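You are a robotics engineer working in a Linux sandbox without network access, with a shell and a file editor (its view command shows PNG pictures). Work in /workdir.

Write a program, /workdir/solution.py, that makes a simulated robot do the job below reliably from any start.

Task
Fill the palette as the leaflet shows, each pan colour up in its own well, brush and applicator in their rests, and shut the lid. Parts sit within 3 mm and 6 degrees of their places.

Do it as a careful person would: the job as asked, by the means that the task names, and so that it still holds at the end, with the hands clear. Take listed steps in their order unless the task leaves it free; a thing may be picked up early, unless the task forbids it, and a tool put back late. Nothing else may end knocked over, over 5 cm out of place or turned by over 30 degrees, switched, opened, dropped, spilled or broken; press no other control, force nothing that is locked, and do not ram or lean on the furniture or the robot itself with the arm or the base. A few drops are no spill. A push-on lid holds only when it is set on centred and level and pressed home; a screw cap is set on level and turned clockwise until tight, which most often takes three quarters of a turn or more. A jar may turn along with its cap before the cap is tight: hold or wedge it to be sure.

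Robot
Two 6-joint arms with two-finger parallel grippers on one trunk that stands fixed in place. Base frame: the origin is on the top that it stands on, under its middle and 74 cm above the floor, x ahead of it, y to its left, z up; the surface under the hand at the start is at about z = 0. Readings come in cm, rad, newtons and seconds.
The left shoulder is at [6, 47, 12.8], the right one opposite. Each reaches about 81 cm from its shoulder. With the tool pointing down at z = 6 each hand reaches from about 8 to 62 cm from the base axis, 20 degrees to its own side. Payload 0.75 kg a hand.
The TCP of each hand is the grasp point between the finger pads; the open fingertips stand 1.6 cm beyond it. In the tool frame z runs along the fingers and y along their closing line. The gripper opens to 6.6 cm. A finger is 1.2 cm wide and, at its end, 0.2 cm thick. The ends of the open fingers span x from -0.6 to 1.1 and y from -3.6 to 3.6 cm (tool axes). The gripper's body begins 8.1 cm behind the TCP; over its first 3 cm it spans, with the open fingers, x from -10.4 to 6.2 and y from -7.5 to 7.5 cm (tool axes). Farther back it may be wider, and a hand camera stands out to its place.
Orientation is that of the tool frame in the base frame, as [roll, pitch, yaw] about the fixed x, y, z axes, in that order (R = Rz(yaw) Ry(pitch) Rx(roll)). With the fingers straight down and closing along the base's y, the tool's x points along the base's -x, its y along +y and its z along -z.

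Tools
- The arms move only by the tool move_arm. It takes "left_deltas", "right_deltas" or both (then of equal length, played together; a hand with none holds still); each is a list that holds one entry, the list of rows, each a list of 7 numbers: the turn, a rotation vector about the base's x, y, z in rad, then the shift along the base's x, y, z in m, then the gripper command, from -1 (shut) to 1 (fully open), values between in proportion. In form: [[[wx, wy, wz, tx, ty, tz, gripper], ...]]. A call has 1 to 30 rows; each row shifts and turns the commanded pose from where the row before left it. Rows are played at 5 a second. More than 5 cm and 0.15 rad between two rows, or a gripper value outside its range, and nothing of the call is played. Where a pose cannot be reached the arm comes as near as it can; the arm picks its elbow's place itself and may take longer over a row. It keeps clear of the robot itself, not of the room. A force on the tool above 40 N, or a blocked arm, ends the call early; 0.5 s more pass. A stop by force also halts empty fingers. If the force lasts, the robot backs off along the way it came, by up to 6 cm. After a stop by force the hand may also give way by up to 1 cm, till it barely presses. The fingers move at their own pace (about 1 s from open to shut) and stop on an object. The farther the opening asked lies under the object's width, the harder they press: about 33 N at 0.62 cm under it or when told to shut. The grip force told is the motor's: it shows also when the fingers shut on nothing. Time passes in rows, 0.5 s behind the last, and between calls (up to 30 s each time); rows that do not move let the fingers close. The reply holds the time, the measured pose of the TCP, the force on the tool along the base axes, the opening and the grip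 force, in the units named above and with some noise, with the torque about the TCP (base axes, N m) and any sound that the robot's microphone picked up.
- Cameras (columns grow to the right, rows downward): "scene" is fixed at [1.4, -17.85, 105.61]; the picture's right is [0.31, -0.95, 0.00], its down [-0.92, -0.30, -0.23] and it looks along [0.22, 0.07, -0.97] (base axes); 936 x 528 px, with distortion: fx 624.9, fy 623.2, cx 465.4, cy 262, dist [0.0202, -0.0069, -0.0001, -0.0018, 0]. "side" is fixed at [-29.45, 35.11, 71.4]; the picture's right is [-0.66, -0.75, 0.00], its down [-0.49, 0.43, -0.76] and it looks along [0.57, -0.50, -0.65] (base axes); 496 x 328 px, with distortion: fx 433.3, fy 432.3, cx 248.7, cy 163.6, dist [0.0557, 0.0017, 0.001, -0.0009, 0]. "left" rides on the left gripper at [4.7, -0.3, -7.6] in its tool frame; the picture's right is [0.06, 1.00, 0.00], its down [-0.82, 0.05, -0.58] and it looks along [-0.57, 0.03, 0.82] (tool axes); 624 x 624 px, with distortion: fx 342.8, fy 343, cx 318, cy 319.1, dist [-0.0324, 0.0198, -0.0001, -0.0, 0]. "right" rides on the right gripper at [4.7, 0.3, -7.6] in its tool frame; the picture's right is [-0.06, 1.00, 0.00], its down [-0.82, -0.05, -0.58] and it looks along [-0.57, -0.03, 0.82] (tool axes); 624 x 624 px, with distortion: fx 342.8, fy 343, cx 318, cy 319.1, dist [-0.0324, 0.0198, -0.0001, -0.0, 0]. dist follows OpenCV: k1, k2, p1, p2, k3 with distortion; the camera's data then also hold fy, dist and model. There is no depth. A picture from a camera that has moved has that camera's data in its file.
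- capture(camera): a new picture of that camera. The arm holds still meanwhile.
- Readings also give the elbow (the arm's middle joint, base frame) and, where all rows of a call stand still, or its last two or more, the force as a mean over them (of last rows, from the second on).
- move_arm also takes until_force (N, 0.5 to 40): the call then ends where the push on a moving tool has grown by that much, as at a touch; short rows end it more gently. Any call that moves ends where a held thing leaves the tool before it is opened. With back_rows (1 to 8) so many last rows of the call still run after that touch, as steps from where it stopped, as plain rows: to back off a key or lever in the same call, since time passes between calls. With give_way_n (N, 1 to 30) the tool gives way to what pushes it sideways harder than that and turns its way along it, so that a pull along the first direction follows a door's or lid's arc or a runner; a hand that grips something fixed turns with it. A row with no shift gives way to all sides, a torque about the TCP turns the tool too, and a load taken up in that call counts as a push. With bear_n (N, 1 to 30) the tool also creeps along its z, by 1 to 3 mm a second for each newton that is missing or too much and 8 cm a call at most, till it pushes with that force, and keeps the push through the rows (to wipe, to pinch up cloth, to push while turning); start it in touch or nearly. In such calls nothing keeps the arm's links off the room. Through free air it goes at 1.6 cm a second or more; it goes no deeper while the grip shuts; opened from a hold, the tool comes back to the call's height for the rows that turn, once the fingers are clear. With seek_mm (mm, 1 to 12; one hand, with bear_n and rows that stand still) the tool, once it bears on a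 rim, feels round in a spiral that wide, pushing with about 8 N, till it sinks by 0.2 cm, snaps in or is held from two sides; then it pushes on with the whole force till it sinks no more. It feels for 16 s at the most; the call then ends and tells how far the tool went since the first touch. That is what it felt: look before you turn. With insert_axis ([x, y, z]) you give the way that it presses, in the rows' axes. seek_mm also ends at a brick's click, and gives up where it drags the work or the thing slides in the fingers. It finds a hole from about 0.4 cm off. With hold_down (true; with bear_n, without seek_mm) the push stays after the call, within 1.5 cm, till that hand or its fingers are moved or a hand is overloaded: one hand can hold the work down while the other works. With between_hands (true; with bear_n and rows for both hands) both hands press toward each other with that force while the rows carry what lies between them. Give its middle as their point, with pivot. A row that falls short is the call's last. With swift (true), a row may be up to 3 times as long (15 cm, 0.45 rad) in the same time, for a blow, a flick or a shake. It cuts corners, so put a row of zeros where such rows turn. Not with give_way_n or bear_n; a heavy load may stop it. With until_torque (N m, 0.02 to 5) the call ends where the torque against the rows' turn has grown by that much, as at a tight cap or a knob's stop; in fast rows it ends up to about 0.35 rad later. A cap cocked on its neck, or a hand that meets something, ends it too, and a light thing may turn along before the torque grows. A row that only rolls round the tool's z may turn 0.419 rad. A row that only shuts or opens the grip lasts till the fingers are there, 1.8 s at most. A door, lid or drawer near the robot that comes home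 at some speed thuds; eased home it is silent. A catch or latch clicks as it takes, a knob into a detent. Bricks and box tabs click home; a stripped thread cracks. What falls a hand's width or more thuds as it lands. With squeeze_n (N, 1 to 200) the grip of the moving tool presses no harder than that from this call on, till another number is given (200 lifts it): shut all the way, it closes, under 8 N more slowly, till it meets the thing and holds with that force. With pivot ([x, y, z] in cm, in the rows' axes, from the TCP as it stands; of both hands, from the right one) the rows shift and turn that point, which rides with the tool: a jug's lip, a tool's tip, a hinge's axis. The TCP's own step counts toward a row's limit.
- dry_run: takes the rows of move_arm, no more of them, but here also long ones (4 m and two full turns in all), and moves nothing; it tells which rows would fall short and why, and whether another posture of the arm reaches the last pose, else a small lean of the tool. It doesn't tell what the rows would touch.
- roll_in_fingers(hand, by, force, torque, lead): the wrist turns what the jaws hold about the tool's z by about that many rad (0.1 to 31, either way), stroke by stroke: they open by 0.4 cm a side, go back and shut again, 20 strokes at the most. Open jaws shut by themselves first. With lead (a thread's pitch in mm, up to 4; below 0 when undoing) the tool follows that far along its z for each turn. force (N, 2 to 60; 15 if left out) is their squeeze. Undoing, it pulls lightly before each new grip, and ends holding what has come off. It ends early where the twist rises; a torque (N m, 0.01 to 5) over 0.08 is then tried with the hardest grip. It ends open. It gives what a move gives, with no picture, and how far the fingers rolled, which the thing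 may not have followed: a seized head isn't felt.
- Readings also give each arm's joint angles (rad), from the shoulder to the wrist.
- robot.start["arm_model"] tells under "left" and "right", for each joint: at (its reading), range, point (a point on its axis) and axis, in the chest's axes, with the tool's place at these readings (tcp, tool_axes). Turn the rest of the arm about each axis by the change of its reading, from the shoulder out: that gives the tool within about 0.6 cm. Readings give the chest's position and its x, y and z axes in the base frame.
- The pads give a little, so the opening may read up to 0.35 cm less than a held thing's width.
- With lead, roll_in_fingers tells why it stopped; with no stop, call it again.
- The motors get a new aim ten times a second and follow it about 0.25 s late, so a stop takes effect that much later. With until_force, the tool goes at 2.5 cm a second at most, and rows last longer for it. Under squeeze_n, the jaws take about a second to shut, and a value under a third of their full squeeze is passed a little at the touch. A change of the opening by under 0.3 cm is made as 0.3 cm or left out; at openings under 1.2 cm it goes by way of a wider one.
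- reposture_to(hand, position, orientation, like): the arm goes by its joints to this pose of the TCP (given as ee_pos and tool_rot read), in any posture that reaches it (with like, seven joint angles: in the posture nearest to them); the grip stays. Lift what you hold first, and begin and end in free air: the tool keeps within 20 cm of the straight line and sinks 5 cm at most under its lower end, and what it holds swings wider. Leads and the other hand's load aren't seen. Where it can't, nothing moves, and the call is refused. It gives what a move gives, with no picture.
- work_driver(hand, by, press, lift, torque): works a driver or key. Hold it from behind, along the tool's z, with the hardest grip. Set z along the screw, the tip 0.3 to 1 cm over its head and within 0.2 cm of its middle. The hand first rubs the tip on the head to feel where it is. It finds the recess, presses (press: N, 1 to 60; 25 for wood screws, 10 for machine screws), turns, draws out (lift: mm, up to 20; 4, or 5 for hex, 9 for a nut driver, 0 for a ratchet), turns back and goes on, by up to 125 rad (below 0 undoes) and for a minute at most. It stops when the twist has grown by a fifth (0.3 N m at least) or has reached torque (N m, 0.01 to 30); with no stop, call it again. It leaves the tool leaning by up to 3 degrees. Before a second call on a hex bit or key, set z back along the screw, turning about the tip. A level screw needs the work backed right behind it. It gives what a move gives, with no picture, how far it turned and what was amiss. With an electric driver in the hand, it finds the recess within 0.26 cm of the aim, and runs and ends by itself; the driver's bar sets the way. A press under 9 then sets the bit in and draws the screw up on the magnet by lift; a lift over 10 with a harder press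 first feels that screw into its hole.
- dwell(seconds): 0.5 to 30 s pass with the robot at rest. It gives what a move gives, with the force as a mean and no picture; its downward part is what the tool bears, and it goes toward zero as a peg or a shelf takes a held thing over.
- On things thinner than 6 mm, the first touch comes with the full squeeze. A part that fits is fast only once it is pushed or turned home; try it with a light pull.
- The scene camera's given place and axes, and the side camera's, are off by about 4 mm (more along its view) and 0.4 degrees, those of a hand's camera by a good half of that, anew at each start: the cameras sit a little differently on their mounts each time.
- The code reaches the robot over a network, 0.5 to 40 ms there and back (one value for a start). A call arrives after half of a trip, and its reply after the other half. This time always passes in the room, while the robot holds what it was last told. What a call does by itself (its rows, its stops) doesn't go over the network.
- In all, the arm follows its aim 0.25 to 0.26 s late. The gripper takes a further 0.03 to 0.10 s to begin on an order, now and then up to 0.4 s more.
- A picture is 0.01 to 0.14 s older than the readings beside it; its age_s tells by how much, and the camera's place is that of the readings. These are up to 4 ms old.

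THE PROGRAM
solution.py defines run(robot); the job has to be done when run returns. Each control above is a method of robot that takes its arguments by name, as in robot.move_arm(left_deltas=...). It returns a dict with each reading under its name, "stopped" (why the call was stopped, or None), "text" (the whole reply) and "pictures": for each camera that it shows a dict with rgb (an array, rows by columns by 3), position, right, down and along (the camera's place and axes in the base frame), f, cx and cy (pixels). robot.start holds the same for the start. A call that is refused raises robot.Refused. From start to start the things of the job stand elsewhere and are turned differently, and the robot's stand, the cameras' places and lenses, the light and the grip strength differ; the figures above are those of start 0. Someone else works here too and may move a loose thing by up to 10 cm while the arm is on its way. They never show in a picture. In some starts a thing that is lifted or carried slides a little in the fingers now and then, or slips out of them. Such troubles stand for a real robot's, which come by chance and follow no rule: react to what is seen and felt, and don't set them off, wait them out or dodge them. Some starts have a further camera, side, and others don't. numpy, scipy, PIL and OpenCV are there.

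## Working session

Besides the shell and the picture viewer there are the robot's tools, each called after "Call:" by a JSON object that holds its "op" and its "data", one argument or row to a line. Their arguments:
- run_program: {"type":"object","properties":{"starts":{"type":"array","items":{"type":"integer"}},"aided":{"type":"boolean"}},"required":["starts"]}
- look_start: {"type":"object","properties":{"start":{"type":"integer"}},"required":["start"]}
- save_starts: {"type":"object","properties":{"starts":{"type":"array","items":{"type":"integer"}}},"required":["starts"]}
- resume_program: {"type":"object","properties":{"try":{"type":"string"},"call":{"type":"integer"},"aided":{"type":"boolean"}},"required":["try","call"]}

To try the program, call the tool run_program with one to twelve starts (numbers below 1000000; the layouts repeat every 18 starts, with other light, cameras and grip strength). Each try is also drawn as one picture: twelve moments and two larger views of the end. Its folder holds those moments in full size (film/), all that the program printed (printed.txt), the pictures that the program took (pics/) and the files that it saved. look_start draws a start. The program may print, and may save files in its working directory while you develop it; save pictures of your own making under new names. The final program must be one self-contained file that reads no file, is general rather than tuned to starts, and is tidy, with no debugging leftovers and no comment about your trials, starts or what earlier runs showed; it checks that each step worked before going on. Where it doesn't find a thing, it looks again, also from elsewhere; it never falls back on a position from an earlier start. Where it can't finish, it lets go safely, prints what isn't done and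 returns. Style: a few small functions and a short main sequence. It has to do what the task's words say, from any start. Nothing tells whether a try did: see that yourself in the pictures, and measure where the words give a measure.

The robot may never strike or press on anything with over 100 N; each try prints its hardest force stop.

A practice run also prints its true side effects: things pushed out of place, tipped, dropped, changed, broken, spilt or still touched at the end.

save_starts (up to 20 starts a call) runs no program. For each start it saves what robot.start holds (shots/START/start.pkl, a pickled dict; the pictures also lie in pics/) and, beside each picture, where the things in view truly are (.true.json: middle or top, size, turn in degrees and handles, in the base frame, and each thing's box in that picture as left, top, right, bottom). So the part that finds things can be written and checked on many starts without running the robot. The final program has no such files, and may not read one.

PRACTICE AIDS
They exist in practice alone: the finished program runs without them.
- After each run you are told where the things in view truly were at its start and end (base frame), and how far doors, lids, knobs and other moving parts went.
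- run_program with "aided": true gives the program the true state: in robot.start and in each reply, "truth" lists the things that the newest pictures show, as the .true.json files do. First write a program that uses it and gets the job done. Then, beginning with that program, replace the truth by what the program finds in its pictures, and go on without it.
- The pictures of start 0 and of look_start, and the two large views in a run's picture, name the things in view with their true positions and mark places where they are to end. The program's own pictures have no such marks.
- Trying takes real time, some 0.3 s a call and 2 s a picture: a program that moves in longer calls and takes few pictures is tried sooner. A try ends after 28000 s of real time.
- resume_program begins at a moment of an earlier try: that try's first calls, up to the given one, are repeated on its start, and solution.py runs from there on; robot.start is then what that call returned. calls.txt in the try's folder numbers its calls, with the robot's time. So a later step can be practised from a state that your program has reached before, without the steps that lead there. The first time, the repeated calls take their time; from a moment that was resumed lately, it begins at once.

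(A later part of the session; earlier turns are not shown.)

Call:
{"op": "run_program", "data": {
  "starts": [21,22,23,24,25,26,27,28,29,30,31,32],
  "aided": true
}}

```text
start 21: the program ran to its end; ended at 40 s after 27 calls; force stops 0; side effects: none; picture: runs/007_start21/film.png
truly, at the start (base frame, cm): cream colour palette middle [26.2, -10.1, 1.2], turned 14.0 degrees; square colour pan middle [37.2, -44.5, 1.1], turned -70.0 degrees; square colour pan middle [30.4, 8.6, 1.1], turned -92.0 degrees; square colour pan middle [20.1, -29.2, 0.7], turned 126.0 degrees; square colour pan middle [30.8, 21.0, 1.1], turned -92.0 degrees; square colour pan middle [39.4, 8.2, 1.1], turned -92.0 degrees; square colour pan middle [30.3, -39.5, 1.1], turned 105.0 degrees; square colour pan middle [38.3, -35.9, 1.1], turned -91.0 degrees; square colour pan middle [39.8, 20.6, 1.1], turned -92.0 degrees; square colour pan middle [30.6, 14.8, 1.1], turned -92.0 degrees; square colour pan middle [40.0, -50.7, 1.1], turned -90.0 degrees; round blusher pan middle [31.0, -50.7, 1.1], turned -90.0 degrees; round blusher pan middle [39.6, 14.4, 1.1], turned -92.0 degrees; lip brush middle [24.1, -44.5, 1.4], turned -90.0 degrees; sponge applicator middle [23.7, 15.0, 1.4], turned -92.0 degrees; palette lid middle [23.4, 1.8, 7.7], turned to 118.7 degrees (shut 0.0, open 120.0)
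truly, at the end (base frame, cm): cream colour palette middle [26.2, -10.1, 1.2], turned 14.0 degrees; square colour pan middle [37.2, -44.5, 1.1], turned -70.0 degrees; square colour pan middle [30.4, 8.6, 1.1], turned -92.0 degrees; square colour pan middle [20.1, -29.2, 0.7], turned 126.0 degrees; square colour pan middle [30.8, 21.0, 1.1], turned -92.0 degrees; square colour pan middle [39.4, 8.2, 1.1], turned -92.0 degrees; square colour pan middle [30.3, -39.5, 1.1], turned 105.0 degrees; square colour pan middle [38.3, -35.9, 1.1], turned -91.0 degrees; square colour pan middle [39.8, 20.6, 1.1], turned -92.0 degrees; square colour pan middle [30.6, 14.8, 1.1], turned -92.0 degrees; square colour pan middle [40.0, -50.7, 1.1], turned -90.0 degrees; round blusher pan middle [31.0, -50.7, 1.1], turned -90.0 degrees; round blusher pan middle [39.6, 14.4, 1.1], turned -92.0 degrees; lip brush middle [24.1, -44.5, 1.4], turned -90.0 degrees; sponge applicator middle [23.7, 15.0, 1.4], turned -92.0 degrees; left pan tray middle [33.1, 14.7, 0.9], turned -92.0 degrees
truly, parts that move: palette lid turns from 0 (shut) to 120 (open) degrees: 118.7 at the start, 118.7 to 118.7 on the way, 118.7 at the end
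sim 39.9 real 56

start 22: the program ran to its end; ended at 41 s after 27 calls; force stops 0; side effects: none; picture: runs/007_start22/film.png
truly, at the start (base frame, cm): cream colour palette middle [35.1, -15.4, 1.2], turned -97.0 degrees; square colour pan middle [44.1, -42.5, 1.1], turned 82.0 degrees; square colour pan middle [31.1, 9.8, 1.1], turned -90.0 degrees; square colour pan middle [42.4, -35.2, 1.1], turned 95.0 degrees; square colour pan middle [31.2, 22.2, 1.1], turned -90.0 degrees; square colour pan middle [40.1, 9.7, 1.1], turned -90.0 degrees; square colour pan middle [36.1, -38.8, 1.1], turned 38.0 degrees; square colour pan middle [30.6, -37.6, 1.1], turned -90.0 degrees; square colour pan middle [40.2, 22.1, 1.1], turned -90.0 degrees; square colour pan middle [31.2, 16.0, 1.1], turned -90.0 degrees; square colour pan middle [39.6, -50.0, 1.1], turned -90.0 degrees; round blusher pan middle [30.6, -50.0, 1.1], turned -90.0 degrees; round blusher pan middle [40.2, 15.9, 1.1], turned -90.0 degrees; lip brush middle [23.7, -43.8, 1.4], turned -90.0 degrees; sponge applicator middle [24.2, 16.0, 1.4], turned -90.0 degrees; left pan tray middle [33.7, 16.0, 0.9], turned -90.0 degrees
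truly, at the end (base frame, cm): cream colour palette middle [35.1, -15.4, 1.2], turned -97.0 degrees; square colour pan middle [44.1, -42.5, 1.1], turned 82.0 degrees; square colour pan middle [31.1, 9.8, 1.1], turned -90.0 degrees; square colour pan middle [42.4, -35.2, 1.1], turned 95.0 degrees; square colour pan middle [31.2, 22.2, 1.1], turned -90.0 degrees; square colour pan middle [40.1, 9.7, 1.1], turned -90.0 degrees; square colour pan middle [36.1, -38.8, 1.1], turned 38.0 degrees; square colour pan middle [30.6, -37.6, 1.1], turned -90.0 degrees; square colour pan middle [40.2, 22.1, 1.1], turned -90.0 degrees; square colour pan middle [31.2, 16.0, 1.1], turned -90.0 degrees; square colour pan middle [39.6, -50.0, 1.1], turned -90.0 degrees; round blusher pan middle [30.6, -50.0, 1.1], turned -90.0 degrees; round blusher pan middle [40.2, 15.9, 1.1], turned -90.0 degrees; lip brush middle [23.7, -43.8, 1.4], turned -90.0 degrees; sponge applicator middle [24.2, 16.0, 1.4], turned -90.0 degrees; left pan tray middle [33.7, 16.0, 0.9], turned -90.0 degrees
truly, parts that move: palette lid turns from 0 (shut) to 120 (open) degrees: 118.4 at the start, 118.4 to 118.4 on the way, 118.4 at the end
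sim 40.6 real 62

start 23: the program crashed; ended at 1 s after 1 calls; force stops 0; side effects: none; picture: runs/007_start23/film.png
truly, at the start (base frame, cm): cream colour palette middle [27.4, -18.5, 1.2], turned 168.0 degrees; square colour pan middle [31.4, -41.0, 1.1], turned -177.0 degrees; square colour pan middle [31.6, 8.0, 1.1], turned -87.0 degrees; square colour pan middle [45.2, -32.1, 0.7], turned -99.0 degrees; square colour pan middle [30.9, 20.4, 1.1], turned -87.0 degrees; square colour pan middle [40.6, 8.5, 1.1], turned -87.0 degrees; square colour pan middle [42.3, -41.5, 1.1], turned -117.0 degrees; square colour pan middle [36.3, -38.5, 1.1], turned -27.0 degrees; square colour pan middle [39.9, 20.9, 1.1], turned -87.0 degrees; square colour pan middle [31.3, 14.2, 1.1], turned -87.0 degrees; square colour pan middle [41.3, -51.5, 1.1], turned -91.0 degrees; round blusher pan middle [32.3, -51.3, 1.1], turned -91.0 degrees; round blusher pan middle [40.3, 14.7, 1.1], turned -87.0 degrees; lip brush middle [25.4, -45.1, 1.4], turned -91.0 degrees; sponge applicator middle [24.3, 13.8, 1.4], turned -87.0 degrees; palette lid middle [24.9, -30.5, 7.7], turned to 118.7 degrees (shut 0.0, open 120.0)
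truly, at the end (base frame, cm): cream colour palette middle [27.4, -18.5, 1.2], turned 168.0 degrees; square colour pan middle [31.4, -41.0, 1.1], turned -177.0 degrees; square colour pan middle [31.6, 8.0, 1.1], turned -87.0 degrees; square colour pan middle [45.2, -32.1, 0.7], turned -99.0 degrees; square colour pan middle [30.9, 20.4, 1.1], turned -87.0 degrees; square colour pan middle [40.6, 8.5, 1.1], turned -87.0 degrees; square colour pan middle [42.3, -41.5, 1.1], turned -117.0 degrees; square colour pan middle [36.3, -38.5, 1.1], turned -27.0 degrees; square colour pan middle [39.9, 20.9, 1.1], turned -87.0 degrees; square colour pan middle [31.3, 14.2, 1.1], turned -87.0 degrees; square colour pan middle [41.3, -51.5, 1.1], turned -91.0 degrees; round blusher pan middle [32.3, -51.3, 1.1], turned -91.0 degrees; round blusher pan middle [40.3, 14.7, 1.1], turned -87.0 degrees; lip brush middle [25.4, -45.1, 1.4], turned -91.0 degrees; sponge applicator middle [24.3, 13.8, 1.4], turned -87.0 degrees; palette lid middle [24.9, -30.5, 7.7], turned to 118.7 degrees (shut 0.0, open 120.0)
truly, parts that move: palette lid turns from 0 (shut) to 120 (open) degrees: 118.7 at the start, 118.7 to 118.7 on the way, 118.7 at the end
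Traceback (most recent call last):
  File "solution.py", line 207, in run
    for a in arms.values(): a.regain()
                            ~~~~~~~~^^
  File "solution.py", line 142, in regain
    self.play([[0, 0, 0.5, 0, 0, 0]] * 2 + [[*(inward / 3 + [0, 0, 1]), 0, 0, 0]] * 3)
    ~~~~~~~~~^^^^^^^^^^^^^^^^^^^^^^^^^^^^^^^^^^^^^^^^^^^^^^^^^^^^^^^^^^^^^^^^^^^^^^^^^
  File "solution.py", line 132, in play
    raise Setback(f"the {self.side} arm stopped: {self.reply['stopped'] or 'out of reach'}")
<run_path>.Setback: the left arm stopped: out of reach

start 24: the program ran to its end; ended at 41 s after 27 calls; force stops 0; side effects: none; picture: runs/007_start24/film.png
truly, at the start (base frame, cm): cream colour palette middle [25.4, -10.9, 1.2], turned -2.0 degrees; square colour pan middle [28.7, -44.3, 1.1], turned 60.0 degrees; square colour pan middle [31.0, 8.3, 1.1], turned -90.0 degrees; square colour pan middle [40.2, -38.9, 1.1], turned -93.0 degrees; square colour pan middle [31.0, 20.7, 1.1], turned -90.0 degrees; square colour pan middle [40.0, 8.3, 1.1], turned -90.0 degrees; square colour pan middle [20.5, -28.7, 0.7], turned 71.0 degrees; square colour pan middle [39.0, -44.8, 1.1], turned 33.0 degrees; square colour pan middle [40.0, 20.7, 1.1], turned -90.0 degrees; square colour pan middle [31.0, 14.5, 1.1], turned -90.0 degrees; square colour pan middle [39.6, -51.3, 1.1], turned -93.0 degrees; round blusher pan middle [30.6, -50.8, 1.1], turned -93.0 degrees; round blusher pan middle [40.0, 14.5, 1.1], turned -90.0 degrees; lip brush middle [24.0, -44.3, 1.4], turned -93.0 degrees; sponge applicator middle [24.0, 14.5, 1.4], turned -90.0 degrees; palette lid middle [25.9, 1.4, 7.7], turned to 118.7 degrees (shut 0.0, open 120.0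)
truly, at the end (base frame, cm): cream colour palette middle [25.4, -10.9, 1.2], turned -2.0 degrees; square colour pan middle [28.7, -44.3, 1.1], turned 60.0 degrees; square colour pan middle [31.0, 8.3, 1.1], turned -90.0 degrees; square colour pan middle [40.2, -38.9, 1.1], turned -93.0 degrees; square colour pan middle [31.0, 20.7, 1.1], turned -90.0 degrees; square colour pan middle [40.0, 8.3, 1.1], turned -90.0 degrees; square colour pan middle [20.5, -28.7, 0.7], turned 71.0 degrees; square colour pan middle [39.0, -44.8, 1.1], turned 33.0 degrees; square colour pan middle [40.0, 20.7, 1.1], turned -90.0 degrees; square colour pan middle [31.0, 14.5, 1.1], turned -90.0 degrees; square colour pan middle [39.6, -51.3, 1.1], turned -93.0 degrees; round blusher pan middle [30.6, -50.8, 1.1], turned -93.0 degrees; round blusher pan middle [40.0, 14.5, 1.1], turned -90.0 degrees; lip brush middle [24.0, -44.3, 1.4], turned -93.0 degrees; sponge applicator middle [24.0, 14.5, 1.4], turned -90.0 degrees; left pan tray middle [33.5, 14.5, 0.9], turned -90.0 degrees
truly, parts that move: palette lid turns from 0 (shut) to 120 (open) degrees: 118.7 at the start, 118.7 to 118.7 on the way, 118.7 at the end
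sim 40.9 real 63

start 25: the program ran to its end; ended at 40 s after 27 calls; force stops 0; side effects: none; picture: runs/007_start25/film.png
truly, at the start (base frame, cm): cream colour palette middle [31.4, -17.8, 1.2], turned 1.0 degrees; square colour pan middle [33.6, -44.1, 1.1], turned 24.0 degrees; square colour pan middle [29.4, 7.9, 1.1], turned -90.0 degrees; square colour pan middle [38.2, -37.8, 1.1], turned -35.0 degrees; square colour pan middle [29.4, 20.3, 1.1], turned -90.0 degrees; square colour pan middle [38.4, 8.0, 1.1], turned -90.0 degrees; square colour pan middle [44.6, -37.6, 1.1], turned 90.0 degrees; square colour pan middle [29.3, -37.6, 1.1], turned 10.0 degrees; square colour pan middle [38.4, 20.4, 1.1], turned -90.0 degrees; square colour pan middle [29.4, 14.1, 1.1], turned -90.0 degrees; square colour pan middle [40.0, -50.7, 1.1], turned -90.0 degrees; round blusher pan middle [31.0, -50.7, 1.1], turned -90.0 degrees; round blusher pan middle [38.4, 14.2, 1.1], turned -90.0 degrees; lip brush middle [24.1, -44.5, 1.4], turned -90.0 degrees; sponge applicator middle [22.5, 14.1, 1.4], turned -90.0 degrees; palette lid middle [31.1, -5.6, 7.7], turned to 118.7 degrees (shut 0.0, open 120.0)
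truly, at the end (base frame, cm): cream colour palette middle [31.4, -17.8, 1.2], turned 1.0 degrees; square colour pan middle [33.6, -44.1, 1.1], turned 24.0 degrees; square colour pan middle [29.4, 7.9, 1.1], turned -90.0 degrees; square colour pan middle [38.2, -37.8, 1.1], turned -35.0 degrees; square colour pan middle [29.4, 20.3, 1.1], turned -90.0 degrees; square colour pan middle [38.4, 8.0, 1.1], turned -90.0 degrees; square colour pan middle [44.6, -37.6, 1.1], turned 90.0 degrees; square colour pan middle [29.3, -37.6, 1.1], turned 10.0 degrees; square colour pan middle [38.4, 20.4, 1.1], turned -90.0 degrees; square colour pan middle [29.4, 14.1, 1.1], turned -90.0 degrees; square colour pan middle [40.0, -50.7, 1.1], turned -90.0 degrees; round blusher pan middle [31.0, -50.7, 1.1], turned -90.0 degrees; round blusher pan middle [38.4, 14.2, 1.1], turned -90.0 degrees; lip brush middle [24.1, -44.5, 1.4], turned -90.0 degrees; sponge applicator middle [22.5, 14.1, 1.4], turned -90.0 degrees; left pan tray middle [31.9, 14.1, 0.9], turned -90.0 degrees
truly, parts that move: palette lid turns from 0 (shut) to 120 (open) degrees: 118.7 at the start, 118.7 to 118.7 on the way, 118.7 at the end
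sim 40.0 real 59

start 26: the program ran to its end; ended at 40 s after 27 calls; force stops 0; side effects: none; picture: runs/007_start26/film.png
truly, at the start (base frame, cm): cream colour palette middle [29.6, -14.3, 1.2], turned 7.0 degrees; square colour pan middle [35.5, -37.7, 1.1], turned 87.0 degrees; square colour pan middle [30.4, 10.0, 1.1], turned -89.0 degrees; square colour pan middle [43.7, -39.2, 1.1], turned -115.0 degrees; square colour pan middle [30.2, 22.4, 1.1], turned -89.0 degrees; square colour pan middle [39.4, 10.1, 1.1], turned -89.0 degrees; square colour pan middle [36.8, -45.2, 1.1], turned -18.0 degrees; square colour pan middle [31.0, -38.3, 1.1], turned -90.0 degrees; square colour pan middle [39.2, 22.5, 1.1], turned -89.0 degrees; square colour pan middle [30.3, 16.2, 1.1], turned -89.0 degrees; square colour pan middle [40.0, -50.7, 1.1], turned -90.0 degrees; round blusher pan middle [31.0, -50.7, 1.1], turned -90.0 degrees; round blusher pan middle [39.3, 16.3, 1.1], turned -89.0 degrees; lip brush middle [24.1, -44.5, 1.4], turned -90.0 degrees; sponge applicator middle [23.3, 16.1, 1.4], turned -89.0 degrees; palette lid middle [28.1, -2.2, 7.7], turned to 118.7 degrees (shut 0.0, open 120.0)
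truly, at the end (base frame, cm): cream colour palette middle [29.6, -14.3, 1.2], turned 7.0 degrees; square colour pan middle [35.5, -37.7, 1.1], turned 87.0 degrees; square colour pan middle [30.4, 10.0, 1.1], turned -89.0 degrees; square colour pan middle [43.7, -39.2, 1.1], turned -115.0 degrees; square colour pan middle [30.2, 22.4, 1.1], turned -89.0 degrees; square colour pan middle [39.4, 10.1, 1.1], turned -89.0 degrees; square colour pan middle [36.8, -45.2, 1.1], turned -18.0 degrees; square colour pan middle [31.0, -38.3, 1.1], turned -90.0 degrees; square colour pan middle [39.2, 22.5, 1.1], turned -89.0 degrees; square colour pan middle [30.3, 16.2, 1.1], turned -89.0 degrees; square colour pan middle [40.0, -50.7, 1.1], turned -90.0 degrees; round blusher pan middle [31.0, -50.7, 1.1], turned -90.0 degrees; round blusher pan middle [39.3, 16.3, 1.1], turned -89.0 degrees; lip brush middle [24.1, -44.5, 1.4], turned -90.0 degrees; sponge applicator middle [23.3, 16.1, 1.4], turned -89.0 degrees; left pan tray middle [32.8, 16.2, 0.9], turned -89.0 degrees
truly, parts that move: palette lid turns from 0 (shut) to 120 (open) degrees: 118.7 at the start, 118.7 to 118.7 on the way, 118.7 at the end
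sim 40.0 real 56

start 27: the program ran to its end; ended at 41 s after 27 calls; force stops 0; side effects: none; picture: runs/007_start27/film.png
truly, at the start (base frame, cm): cream colour palette middle [36.2, -15.4, 1.2], turned 91.0 degrees; square colour pan middle [29.9, -44.6, 1.1], turned -173.0 degrees; square colour pan middle [30.4, 8.6, 1.1], turned -90.0 degrees; square colour pan middle [42.5, -38.0, 1.1], turned -38.0 degrees; square colour pan middle [30.4, 21.0, 1.1], turned -90.0 degrees; square colour pan middle [39.4, 8.6, 1.1], turned -90.0 degrees; square colour pan middle [40.1, -44.9, 1.1], turned -91.0 degrees; square colour pan middle [28.8, -38.5, 1.1], turned -56.0 degrees; square colour pan middle [39.4, 21.0, 1.1], turned -90.0 degrees; square colour pan middle [30.4, 14.8, 1.1], turned -90.0 degrees; square colour pan middle [40.0, -51.1, 1.1], turned -91.0 degrees; round blusher pan middle [31.0, -51.0, 1.1], turned -91.0 degrees; round blusher pan middle [39.4, 14.8, 1.1], turned -90.0 degrees; lip brush middle [24.2, -44.8, 1.4], turned -91.0 degrees; sponge applicator middle [23.5, 14.8, 1.4], turned -90.0 degrees; left pan tray middle [32.9, 14.8, 0.9], turned -90.0 degrees
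truly, at the end (base frame, cm): cream colour palette middle [36.2, -15.4, 1.2], turned 91.0 degrees; square colour pan middle [29.9, -44.6, 1.1], turned -173.0 degrees; square colour pan middle [30.4, 8.6, 1.1], turned -90.0 degrees; square colour pan middle [42.5, -38.0, 1.1], turned -38.0 degrees; square colour pan middle [30.4, 21.0, 1.1], turned -90.0 degrees; square colour pan middle [39.4, 8.6, 1.1], turned -90.0 degrees; square colour pan middle [40.1, -44.9, 1.1], turned -91.0 degrees; square colour pan middle [28.8, -38.5, 1.1], turned -56.0 degrees; square colour pan middle [39.4, 21.0, 1.1], turned -90.0 degrees; square colour pan middle [30.4, 14.8, 1.1], turned -90.0 degrees; square colour pan middle [40.0, -51.1, 1.1], turned -91.0 degrees; round blusher pan middle [31.0, -51.0, 1.1], turned -91.0 degrees; round blusher pan middle [39.4, 14.8, 1.1], turned -90.0 degrees; lip brush middle [24.2, -44.8, 1.4], turned -91.0 degrees; sponge applicator middle [23.5, 14.8, 1.4], turned -90.0 degrees; left pan tray middle [32.9, 14.8, 0.9], turned -90.0 degrees
truly, parts that move: palette lid turns from 0 (shut) to 120 (open) degrees: 118.7 at the start, 118.7 to 118.7 on the way, 118.7 at the end
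sim 40.6 real 59

start 28: the program crashed; ended at 1 s after 1 calls; force stops 0; side effects: none; picture: runs/007_start28/film.png
truly, at the start (base frame, cm): cream colour palette middle [31.7, -14.0, 1.2], turned -88.0 degrees; square colour pan middle [30.1, -36.6, 1.1], turned -165.0 degrees; square colour pan middle [30.1, 8.5, 1.1], turned -89.0 degrees; square colour pan middle [40.3, -42.5, 1.1], turned -132.0 degrees; square colour pan middle [29.8, 20.8, 1.1], turned -89.0 degrees; square colour pan middle [39.1, 8.6, 1.1], turned -89.0 degrees; square colour pan middle [20.6, -29.9, 0.7], turned 176.0 degrees; square colour pan middle [38.9, -36.9, 1.1], turned 48.0 degrees; square colour pan middle [38.8, 21.0, 1.1], turned -89.0 degrees; square colour pan middle [29.9, 14.7, 1.1], turned -89.0 degrees; square colour pan middle [40.0, -50.7, 1.1], turned -90.0 degrees; round blusher pan middle [31.0, -50.7, 1.1], turned -90.0 degrees; round blusher pan middle [38.9, 14.8, 1.1], turned -89.0 degrees; lip brush middle [24.1, -44.5, 1.4], turned -90.0 degrees; sponge applicator middle [23.0, 14.5, 1.4], turned -89.0 degrees; palette lid middle [43.9, -13.5, 7.7], turned to 118.4 degrees (shut 0.0, open 120.0)
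truly, at the end (base frame, cm): cream colour palette middle [31.7, -14.0, 1.2], turned -88.0 degrees; square colour pan middle [30.1, -36.6, 1.1], turned -165.0 degrees; square colour pan middle [30.1, 8.5, 1.1], turned -89.0 degrees; square colour pan middle [40.3, -42.5, 1.1], turned -132.0 degrees; square colour pan middle [29.8, 20.8, 1.1], turned -89.0 degrees; square colour pan middle [39.1, 8.6, 1.1], turned -89.0 degrees; square colour pan middle [20.6, -29.9, 0.7], turned 176.0 degrees; square colour pan middle [38.9, -36.9, 1.1], turned 48.0 degrees; square colour pan middle [38.8, 21.0, 1.1], turned -89.0 degrees; square colour pan middle [29.9, 14.7, 1.1], turned -89.0 degrees; square colour pan middle [40.0, -50.7, 1.1], turned -90.0 degrees; round blusher pan middle [31.0, -50.7, 1.1], turned -90.0 degrees; round blusher pan middle [38.9, 14.8, 1.1], turned -89.0 degrees; lip brush middle [24.1, -44.5, 1.4], turned -90.0 degrees; sponge applicator middle [23.0, 14.5, 1.4], turned -89.0 degrees; palette lid middle [43.9, -13.5, 7.7], turned to 118.4 degrees (shut 0.0, open 120.0)
truly, parts that move: palette lid turns from 0 (shut) to 120 (open) degrees: 118.4 at the start, 118.4 to 118.4 on the way, 118.4 at the end
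Traceback (most recent call last):
  File "solution.py", line 207, in run
    for a in arms.values(): a.regain()
                            ~~~~~~~~^^
  File "solution.py", line 142, in regain
    self.play([[0, 0, 0.5, 0, 0, 0]] * 2 + [[*(inward / 3 + [0, 0, 1]), 0, 0, 0]] * 3)
    ~~~~~~~~~^^^^^^^^^^^^^^^^^^^^^^^^^^^^^^^^^^^^^^^^^^^^^^^^^^^^^^^^^^^^^^^^^^^^^^^^^
  File "solution.py", line 132, in play
    raise Setback(f"the {self.side} arm stopped: {self.reply['stopped'] or 'out of reach'}")
<run_path>.Setback: the left arm stopped: out of reach

start 29: the program ran to its end; ended at 40 s after 27 calls; force stops 0; side effects: none; picture: runs/007_start29/film.png
truly, at the start (base frame, cm): cream colour palette middle [25.7, -7.0, 1.2], turned 168.0 degrees; square colour pan middle [34.0, -34.1, 1.1], turned -15.0 degrees; square colour pan middle [31.5, 14.3, 1.1], turned -88.0 degrees; square colour pan middle [41.9, -23.9, 0.7], turned 163.0 degrees; square colour pan middle [31.0, 26.7, 1.1], turned -88.0 degrees; square colour pan middle [40.4, 14.7, 1.1], turned -88.0 degrees; square colour pan middle [44.0, -33.0, 1.1], turned 133.0 degrees; square colour pan middle [28.4, -32.4, 1.1], turned 47.0 degrees; square colour pan middle [40.0, 27.1, 1.1], turned -88.0 degrees; square colour pan middle [31.2, 20.5, 1.1], turned -88.0 degrees; square colour pan middle [40.0, -45.7, 1.1], turned -90.0 degrees; round blusher pan middle [31.0, -45.7, 1.1], turned -90.0 degrees; round blusher pan middle [40.2, 20.9, 1.1], turned -88.0 degrees; lip brush middle [24.1, -39.5, 1.4], turned -90.0 degrees; sponge applicator middle [24.3, 20.2, 1.4], turned -88.0 degrees; palette lid middle [23.1, -19.0, 7.7], turned to 118.7 degrees (shut 0.0, open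 120.0)
truly, at the end (base frame, cm): cream colour palette middle [25.7, -7.0, 1.2], turned 168.0 degrees; square colour pan middle [34.0, -34.1, 1.1], turned -15.0 degrees; square colour pan middle [31.5, 14.3, 1.1], turned -88.0 degrees; square colour pan middle [41.9, -23.9, 0.7], turned 163.0 degrees; square colour pan middle [31.0, 26.7, 1.1], turned -88.0 degrees; square colour pan middle [40.4, 14.7, 1.1], turned -88.0 degrees; square colour pan middle [44.0, -33.0, 1.1], turned 133.0 degrees; square colour pan middle [28.4, -32.4, 1.1], turned 47.0 degrees; square colour pan middle [40.0, 27.1, 1.1], turned -88.0 degrees; square colour pan middle [31.2, 20.5, 1.1], turned -88.0 degrees; square colour pan middle [40.0, -45.7, 1.1], turned -90.0 degrees; round blusher pan middle [31.0, -45.7, 1.1], turned -90.0 degrees; round blusher pan middle [40.2, 20.9, 1.1], turned -88.0 degrees; lip brush middle [24.1, -39.5, 1.4], turned -90.0 degrees; sponge applicator middle [24.3, 20.2, 1.4], turned -88.0 degrees; left pan tray middle [33.7, 20.6, 0.9], turned -88.0 degrees
truly, parts that move: palette lid turns from 0 (shut) to 120 (open) degrees: 118.7 at the start, 118.7 to 118.7 on the way, 118.7 at the end
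sim 40.2 real 56

start 30: the program ran to its end; ended at 40 s after 27 calls; force stops 0; side effects: none; picture: runs/007_start30/film.png
truly, at the start (base frame, cm): cream colour palette middle [35.1, -14.6, 1.2], turned -86.0 degrees; square colour pan middle [19.9, -28.3, 0.7], turned 0.0 degrees; square colour pan middle [29.9, 9.5, 1.1], turned -98.0 degrees; square colour pan middle [40.0, -38.3, 1.1], turned -90.0 degrees; square colour pan middle [31.7, 21.8, 1.1], turned -98.0 degrees; square colour pan middle [38.8, 8.2, 1.1], turned -98.0 degrees; square colour pan middle [36.4, -44.9, 1.1], turned -79.0 degrees; square colour pan middle [28.3, -37.4, 1.1], turned 98.0 degrees; square colour pan middle [40.6, 20.5, 1.1], turned -98.0 degrees; square colour pan middle [30.8, 15.7, 1.1], turned -98.0 degrees; square colour pan middle [40.0, -50.7, 1.1], turned -90.0 degrees; round blusher pan middle [31.0, -50.7, 1.1], turned -90.0 degrees; round blusher pan middle [39.7, 14.4, 1.1], turned -98.0 degrees; lip brush middle [24.1, -44.5, 1.4], turned -90.0 degrees; sponge applicator middle [24.0, 16.7, 1.4], turned -98.0 degrees; left pan tray middle [33.3, 15.3, 0.9], turned -98.0 degrees
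truly, at the end (base frame, cm): cream colour palette middle [35.1, -14.6, 1.2], turned -86.0 degrees; square colour pan middle [19.9, -28.3, 0.7], turned 0.0 degrees; square colour pan middle [29.9, 9.5, 1.1], turned -98.0 degrees; square colour pan middle [40.0, -38.3, 1.1], turned -90.0 degrees; square colour pan middle [31.7, 21.8, 1.1], turned -98.0 degrees; square colour pan middle [38.8, 8.2, 1.1], turned -98.0 degrees; square colour pan middle [36.4, -44.9, 1.1], turned -79.0 degrees; square colour pan middle [28.3, -37.4, 1.1], turned 98.0 degrees; square colour pan middle [40.6, 20.5, 1.1], turned -98.0 degrees; square colour pan middle [30.8, 15.7, 1.1], turned -98.0 degrees; square colour pan middle [40.0, -50.7, 1.1], turned -90.0 degrees; round blusher pan middle [31.0, -50.7, 1.1], turned -90.0 degrees; round blusher pan middle [39.7, 14.4, 1.1], turned -98.0 degrees; lip brush middle [24.1, -44.5, 1.4], turned -90.0 degrees; sponge applicator middle [24.0, 16.7, 1.4], turned -98.0 degrees; left pan tray middle [33.3, 15.3, 0.9], turned -98.0 degrees
truly, parts that move: palette lid turns from 0 (shut) to 120 (open) degrees: 118.4 at the start, 118.4 to 118.4 on the way, 118.4 at the end
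sim 40.1 real 56

start 31: the program ran to its end; ended at 40 s after 27 calls; force stops 0; side effects: none; picture: runs/007_start31/film.png
truly, at the start (base frame, cm): cream colour palette middle [28.8, -8.4, 1.2], turned 166.0 degrees; square colour pan middle [36.6, -29.8, 0.7], turned -11.0 degrees; square colour pan middle [31.0, 8.3, 1.1], turned -90.0 degrees; square colour pan middle [31.3, -30.8, 0.7], turned -68.0 degrees; square colour pan middle [31.0, 20.7, 1.1], turned -90.0 degrees; square colour pan middle [40.0, 8.3, 1.1], turned -90.0 degrees; square colour pan middle [36.4, -40.2, 1.1], turned 113.0 degrees; square colour pan middle [29.6, -44.4, 1.1], turned 92.0 degrees; square colour pan middle [40.0, 20.7, 1.1], turned -90.0 degrees; square colour pan middle [31.0, 14.5, 1.1], turned -90.0 degrees; square colour pan middle [40.0, -51.0, 1.1], turned -90.0 degrees; round blusher pan middle [31.0, -51.0, 1.1], turned -90.0 degrees; round blusher pan middle [40.0, 14.5, 1.1], turned -90.0 degrees; lip brush middle [24.0, -44.8, 1.4], turned -90.0 degrees; sponge applicator middle [24.1, 14.5, 1.4], turned -90.0 degrees; left pan tray middle [33.5, 14.5, 0.9], turned -90.0 degrees
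truly, at the end (base frame, cm): cream colour palette middle [28.8, -8.4, 1.2], turned 166.0 degrees; square colour pan middle [36.6, -29.8, 0.7], turned -11.0 degrees; square colour pan middle [31.0, 8.3, 1.1], turned -90.0 degrees; square colour pan middle [31.3, -30.8, 0.7], turned -68.0 degrees; square colour pan middle [31.0, 20.7, 1.1], turned -90.0 degrees; square colour pan middle [40.0, 8.3, 1.1], turned -90.0 degrees; square colour pan middle [36.4, -40.2, 1.1], turned 113.0 degrees; square colour pan middle [29.6, -44.4, 1.1], turned 92.0 degrees; square colour pan middle [40.0, 20.7, 1.1], turned -90.0 degrees; square colour pan middle [31.0, 14.5, 1.1], turned -90.0 degrees; square colour pan middle [40.0, -51.0, 1.1], turned -90.0 degrees; round blusher pan middle [31.0, -51.0, 1.1], turned -90.0 degrees; round blusher pan middle [40.0, 14.5, 1.1], turned -90.0 degrees; lip brush middle [24.0, -44.8, 1.4], turned -90.0 degrees; sponge applicator middle [24.1, 14.5, 1.4], turned -90.0 degrees; left pan tray middle [33.5, 14.5, 0.9], turned -90.0 degrees
truly, parts that move: palette lid turns from 0 (shut) to 120 (open) degrees: 118.7 at the start, 118.7 to 118.7 on the way, 118.7 at the end
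sim 40.1 real 58

start 32: the program ran to its end; ended at 41 s after 27 calls; force stops 0; side effects: none; picture: runs/007_start32/film.png
truly, at the start (base frame, cm): cream colour palette middle [26.9, -8.9, 1.2], turned -174.0 degrees; square colour pan middle [30.5, -44.6, 1.1], turned -89.0 degrees; square colour pan middle [30.7, 9.5, 1.1], turned -88.0 degrees; square colour pan middle [37.4, -37.6, 1.1], turned -6.0 degrees; square colour pan middle [30.2, 21.9, 1.1], turned -88.0 degrees; square colour pan middle [39.7, 9.9, 1.1], turned -88.0 degrees; square colour pan middle [36.0, -45.2, 1.1], turned 167.0 degrees; square colour pan middle [32.0, -39.5, 1.1], turned -113.0 degrees; square colour pan middle [39.2, 22.3, 1.1], turned -88.0 degrees; square colour pan middle [30.4, 15.7, 1.1], turned -88.0 degrees; square colour pan middle [39.6, -50.7, 1.1], turned -89.0 degrees; round blusher pan middle [30.6, -50.8, 1.1], turned -89.0 degrees; round blusher pan middle [39.4, 16.1, 1.1], turned -88.0 degrees; lip brush middle [23.5, -44.7, 1.4], turned -89.0 degrees; sponge applicator middle [23.5, 15.4, 1.4], turned -88.0 degrees; left pan tray middle [32.9, 15.8, 0.9], turned -88.0 degrees
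truly, at the end (base frame, cm): cream colour palette middle [26.9, -8.9, 1.2], turned -174.0 degrees; square colour pan middle [30.5, -44.6, 1.1], turned -89.0 degrees; square colour pan middle [30.7, 9.5, 1.1], turned -88.0 degrees; square colour pan middle [37.4, -37.6, 1.1], turned -6.0 degrees; square colour pan middle [30.2, 21.9, 1.1], turned -88.0 degrees; square colour pan middle [39.7, 9.9, 1.1], turned -88.0 degrees; square colour pan middle [36.0, -45.2, 1.1], turned 167.0 degrees; square colour pan middle [32.0, -39.5, 1.1], turned -113.0 degrees; square colour pan middle [39.2, 22.3, 1.1], turned -88.0 degrees; square colour pan middle [30.4, 15.7, 1.1], turned -88.0 degrees; square colour pan middle [39.6, -50.7, 1.1], turned -89.0 degrees; round blusher pan middle [30.6, -50.8, 1.1], turned -89.0 degrees; round blusher pan middle [39.4, 16.1, 1.1], turned -88.0 degrees; lip brush middle [23.5, -44.7, 1.4], turned -89.0 degrees; sponge applicator middle [23.5, 15.4, 1.4], turned -88.0 degrees; left pan tray middle [32.9, 15.8, 0.9], turned -88.0 degrees
truly, parts that move: palette lid turns from 0 (shut) to 120 (open) degrees: 118.7 at the start, 118.7 to 118.7 on the way, 118.7 at the end
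sim 41.3 real 57
```

Call:
{"op": "run_program", "data": {
  "starts": [33,34,35],
  "aided": true
}}

```text
start 33: the program ran to its end; ended at 40 s after 27 calls; force stops 0; side effects: none; picture: runs/008_start33/film.png
truly, at the start (base frame, cm): cream colour palette middle [34.2, -19.9, 1.2], turned -86.0 degrees; square colour pan middle [30.4, -45.8, 1.1], turned 30.0 degrees; square colour pan middle [31.1, 4.3, 1.1], turned -93.0 degrees; square colour pan middle [45.5, -46.9, 1.1], turned -95.0 degrees; square colour pan middle [31.7, 16.7, 1.1], turned -93.0 degrees; square colour pan middle [40.1, 3.8, 1.1], turned -93.0 degrees; square colour pan middle [41.1, -48.3, 1.1], turned -91.0 degrees; square colour pan middle [21.1, -32.9, 0.7], turned -134.0 degrees; square colour pan middle [40.7, 16.2, 1.1], turned -93.0 degrees; square colour pan middle [31.4, 10.5, 1.1], turned -93.0 degrees; square colour pan middle [41.0, -54.5, 1.1], turned -91.0 degrees; round blusher pan middle [32.0, -54.4, 1.1], turned -91.0 degrees; round blusher pan middle [40.4, 10.0, 1.1], turned -93.0 degrees; lip brush middle [25.1, -48.1, 1.4], turned -91.0 degrees; sponge applicator middle [24.5, 10.8, 1.4], turned -93.0 degrees; left pan tray middle [33.9, 10.4, 0.9], turned -93.0 degrees
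truly, at the end (base frame, cm): cream colour palette middle [34.2, -19.9, 1.2], turned -86.0 degrees; square colour pan middle [30.4, -45.8, 1.1], turned 30.0 degrees; square colour pan middle [31.1, 4.3, 1.1], turned -93.0 degrees; square colour pan middle [45.5, -46.9, 1.1], turned -95.0 degrees; square colour pan middle [31.7, 16.7, 1.1], turned -93.0 degrees; square colour pan middle [40.1, 3.8, 1.1], turned -93.0 degrees; square colour pan middle [41.1, -48.3, 1.1], turned -91.0 degrees; square colour pan middle [21.1, -32.9, 0.7], turned -134.0 degrees; square colour pan middle [40.7, 16.2, 1.1], turned -93.0 degrees; square colour pan middle [31.4, 10.5, 1.1], turned -93.0 degrees; square colour pan middle [41.0, -54.5, 1.1], turned -91.0 degrees; round blusher pan middle [32.0, -54.4, 1.1], turned -91.0 degrees; round blusher pan middle [40.4, 10.0, 1.1], turned -93.0 degrees; lip brush middle [25.1, -48.1, 1.4], turned -91.0 degrees; sponge applicator middle [24.5, 10.8, 1.4], turned -93.0 degrees; left pan tray middle [33.9, 10.4, 0.9], turned -93.0 degrees
truly, parts that move: palette lid turns from 0 (shut) to 120 (open) degrees: 118.4 at the start, 118.4 to 118.4 on the way, 118.4 at the end
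sim 40.0 real 52

start 34: the program crashed; ended at 1 s after 1 calls; force stops 0; side effects: none; picture: runs/008_start34/film.png
truly, at the start (base frame, cm): cream colour palette middle [27.3, -11.2, 1.2], turned -167.0 degrees; square colour pan middle [31.4, -45.2, 1.1], turned -90.0 degrees; square colour pan middle [31.8, 7.9, 1.1], turned -83.0 degrees; square colour pan middle [40.4, -39.1, 1.1], turned -90.0 degrees; square colour pan middle [30.2, 20.2, 1.1], turned -83.0 degrees; square colour pan middle [40.7, 9.0, 1.1], turned -83.0 degrees; square colour pan middle [40.4, -45.3, 1.1], turned -90.0 degrees; square colour pan middle [24.0, -28.9, 0.7], turned 73.0 degrees; square colour pan middle [39.2, 21.3, 1.1], turned -83.0 degrees; square colour pan middle [31.0, 14.0, 1.1], turned -83.0 degrees; square colour pan middle [40.4, -51.5, 1.1], turned -90.0 degrees; round blusher pan middle [31.4, -51.4, 1.1], turned -90.0 degrees; round blusher pan middle [39.9, 15.2, 1.1], turned -83.0 degrees; lip brush middle [24.5, -45.2, 1.4], turned -90.0 degrees; sponge applicator middle [24.1, 13.2, 1.4], turned -83.0 degrees; palette lid middle [30.1, -23.1, 7.7], turned to 118.7 degrees (shut 0.0, open 120.0)
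truly, at the end (base frame, cm): cream colour palette middle [27.3, -11.2, 1.2], turned -167.0 degrees; square colour pan middle [31.4, -45.2, 1.1], turned -90.0 degrees; square colour pan middle [31.8, 7.9, 1.1], turned -83.0 degrees; square colour pan middle [40.4, -39.1, 1.1], turned -90.0 degrees; square colour pan middle [30.2, 20.2, 1.1], turned -83.0 degrees; square colour pan middle [40.7, 9.0, 1.1], turned -83.0 degrees; square colour pan middle [40.4, -45.3, 1.1], turned -90.0 degrees; square colour pan middle [24.0, -28.9, 0.7], turned 73.0 degrees; square colour pan middle [39.2, 21.3, 1.1], turned -83.0 degrees; square colour pan middle [31.0, 14.0, 1.1], turned -83.0 degrees; square colour pan middle [40.4, -51.5, 1.1], turned -90.0 degrees; round blusher pan middle [31.4, -51.4, 1.1], turned -90.0 degrees; round blusher pan middle [39.9, 15.2, 1.1], turned -83.0 degrees; lip brush middle [24.5, -45.2, 1.4], turned -90.0 degrees; sponge applicator middle [24.1, 13.2, 1.4], turned -83.0 degrees; palette lid middle [30.1, -23.1, 7.7], turned to 118.7 degrees (shut 0.0, open 120.0)
truly, parts that move: palette lid turns from 0 (shut) to 120 (open) degrees: 118.7 at the start, 118.7 to 118.7 on the way, 118.7 at the end
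Traceback (most recent call last):
  File "solution.py", line 207, in run
    for a in arms.values(): a.regain()
                            ~~~~~~~~^^
  File "solution.py", line 142, in regain
    self.play([[0, 0, 0.5, 0, 0, 0]] * 2 + [[*(inward / 3 + [0, 0, 1]), 0, 0, 0]] * 3)
    ~~~~~~~~~^^^^^^^^^^^^^^^^^^^^^^^^^^^^^^^^^^^^^^^^^^^^^^^^^^^^^^^^^^^^^^^^^^^^^^^^^
  File "solution.py", line 132, in play
    raise Setback(f"the {self.side} arm stopped: {self.reply['stopped'] or 'out of reach'}")
<run_path>.Setback: the left arm stopped: out of reach

start 35: the program ran to its end; ended at 40 s after 27 calls; force stops 0; side effects: none; picture: runs/008_start35/film.png
truly, at the start (base frame, cm): cream colour palette middle [27.8, -21.3, 1.2], turned 10.0 degrees; square colour pan middle [31.0, -44.5, 1.1], turned -90.0 degrees; square colour pan middle [30.5, 9.1, 1.1], turned -87.0 degrees; square colour pan middle [36.4, -41.9, 1.1], turned -114.0 degrees; square colour pan middle [29.7, 21.5, 1.1], turned -87.0 degrees; square colour pan middle [39.5, 9.6, 1.1], turned -87.0 degrees; square colour pan middle [43.6, -43.9, 1.1], turned -18.0 degrees; square colour pan middle [28.2, -37.4, 1.1], turned -144.0 degrees; square colour pan middle [38.7, 22.0, 1.1], turned -87.0 degrees; square colour pan middle [30.1, 15.3, 1.1], turned -87.0 degrees; square colour pan middle [40.0, -50.7, 1.1], turned -90.0 degrees; round blusher pan middle [31.0, -50.7, 1.1], turned -90.0 degrees; round blusher pan middle [39.1, 15.8, 1.1], turned -87.0 degrees; lip brush middle [24.1, -44.5, 1.4], turned -90.0 degrees; sponge applicator middle [23.2, 14.9, 1.4], turned -87.0 degrees; palette lid middle [25.6, -9.2, 7.7], turned to 118.7 degrees (shut 0.0, open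 120.0)
truly, at the end (base frame, cm): cream colour palette middle [27.8, -21.3, 1.2], turned 10.0 degrees; square colour pan middle [31.0, -44.5, 1.1], turned -90.0 degrees; square colour pan middle [30.5, 9.1, 1.1], turned -87.0 degrees; square colour pan middle [36.4, -41.9, 1.1], turned -114.0 degrees; square colour pan middle [29.7, 21.5, 1.1], turned -87.0 degrees; square colour pan middle [39.5, 9.6, 1.1], turned -87.0 degrees; square colour pan middle [43.6, -43.9, 1.1], turned -18.0 degrees; square colour pan middle [28.2, -37.4, 1.1], turned -144.0 degrees; square colour pan middle [38.7, 22.0, 1.1], turned -87.0 degrees; square colour pan middle [30.1, 15.3, 1.1], turned -87.0 degrees; square colour pan middle [40.0, -50.7, 1.1], turned -90.0 degrees; round blusher pan middle [31.0, -50.7, 1.1], turned -90.0 degrees; round blusher pan middle [39.1, 15.8, 1.1], turned -87.0 degrees; lip brush middle [24.1, -44.5, 1.4], turned -90.0 degrees; sponge applicator middle [23.2, 14.9, 1.4], turned -87.0 degrees; left pan tray middle [32.6, 15.4, 0.9], turned -87.0 degrees
truly, parts that move: palette lid turns from 0 (shut) to 120 (open) degrees: 118.7 at the start, 118.7 to 118.7 on the way, 118.7 at the end
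sim 40.3 real 54
```

```bash
ls /workdir/runs
```

```text
002_start15
003_start1
004_start1
005_start1
006_start18
006_start19
006_start20
007_start21
007_start22
007_start23
007_start24
007_start25
007_start26
007_start27
007_start28
007_start29
007_start30
007_start31
007_start32
008_start33
008_start34
008_start35
```

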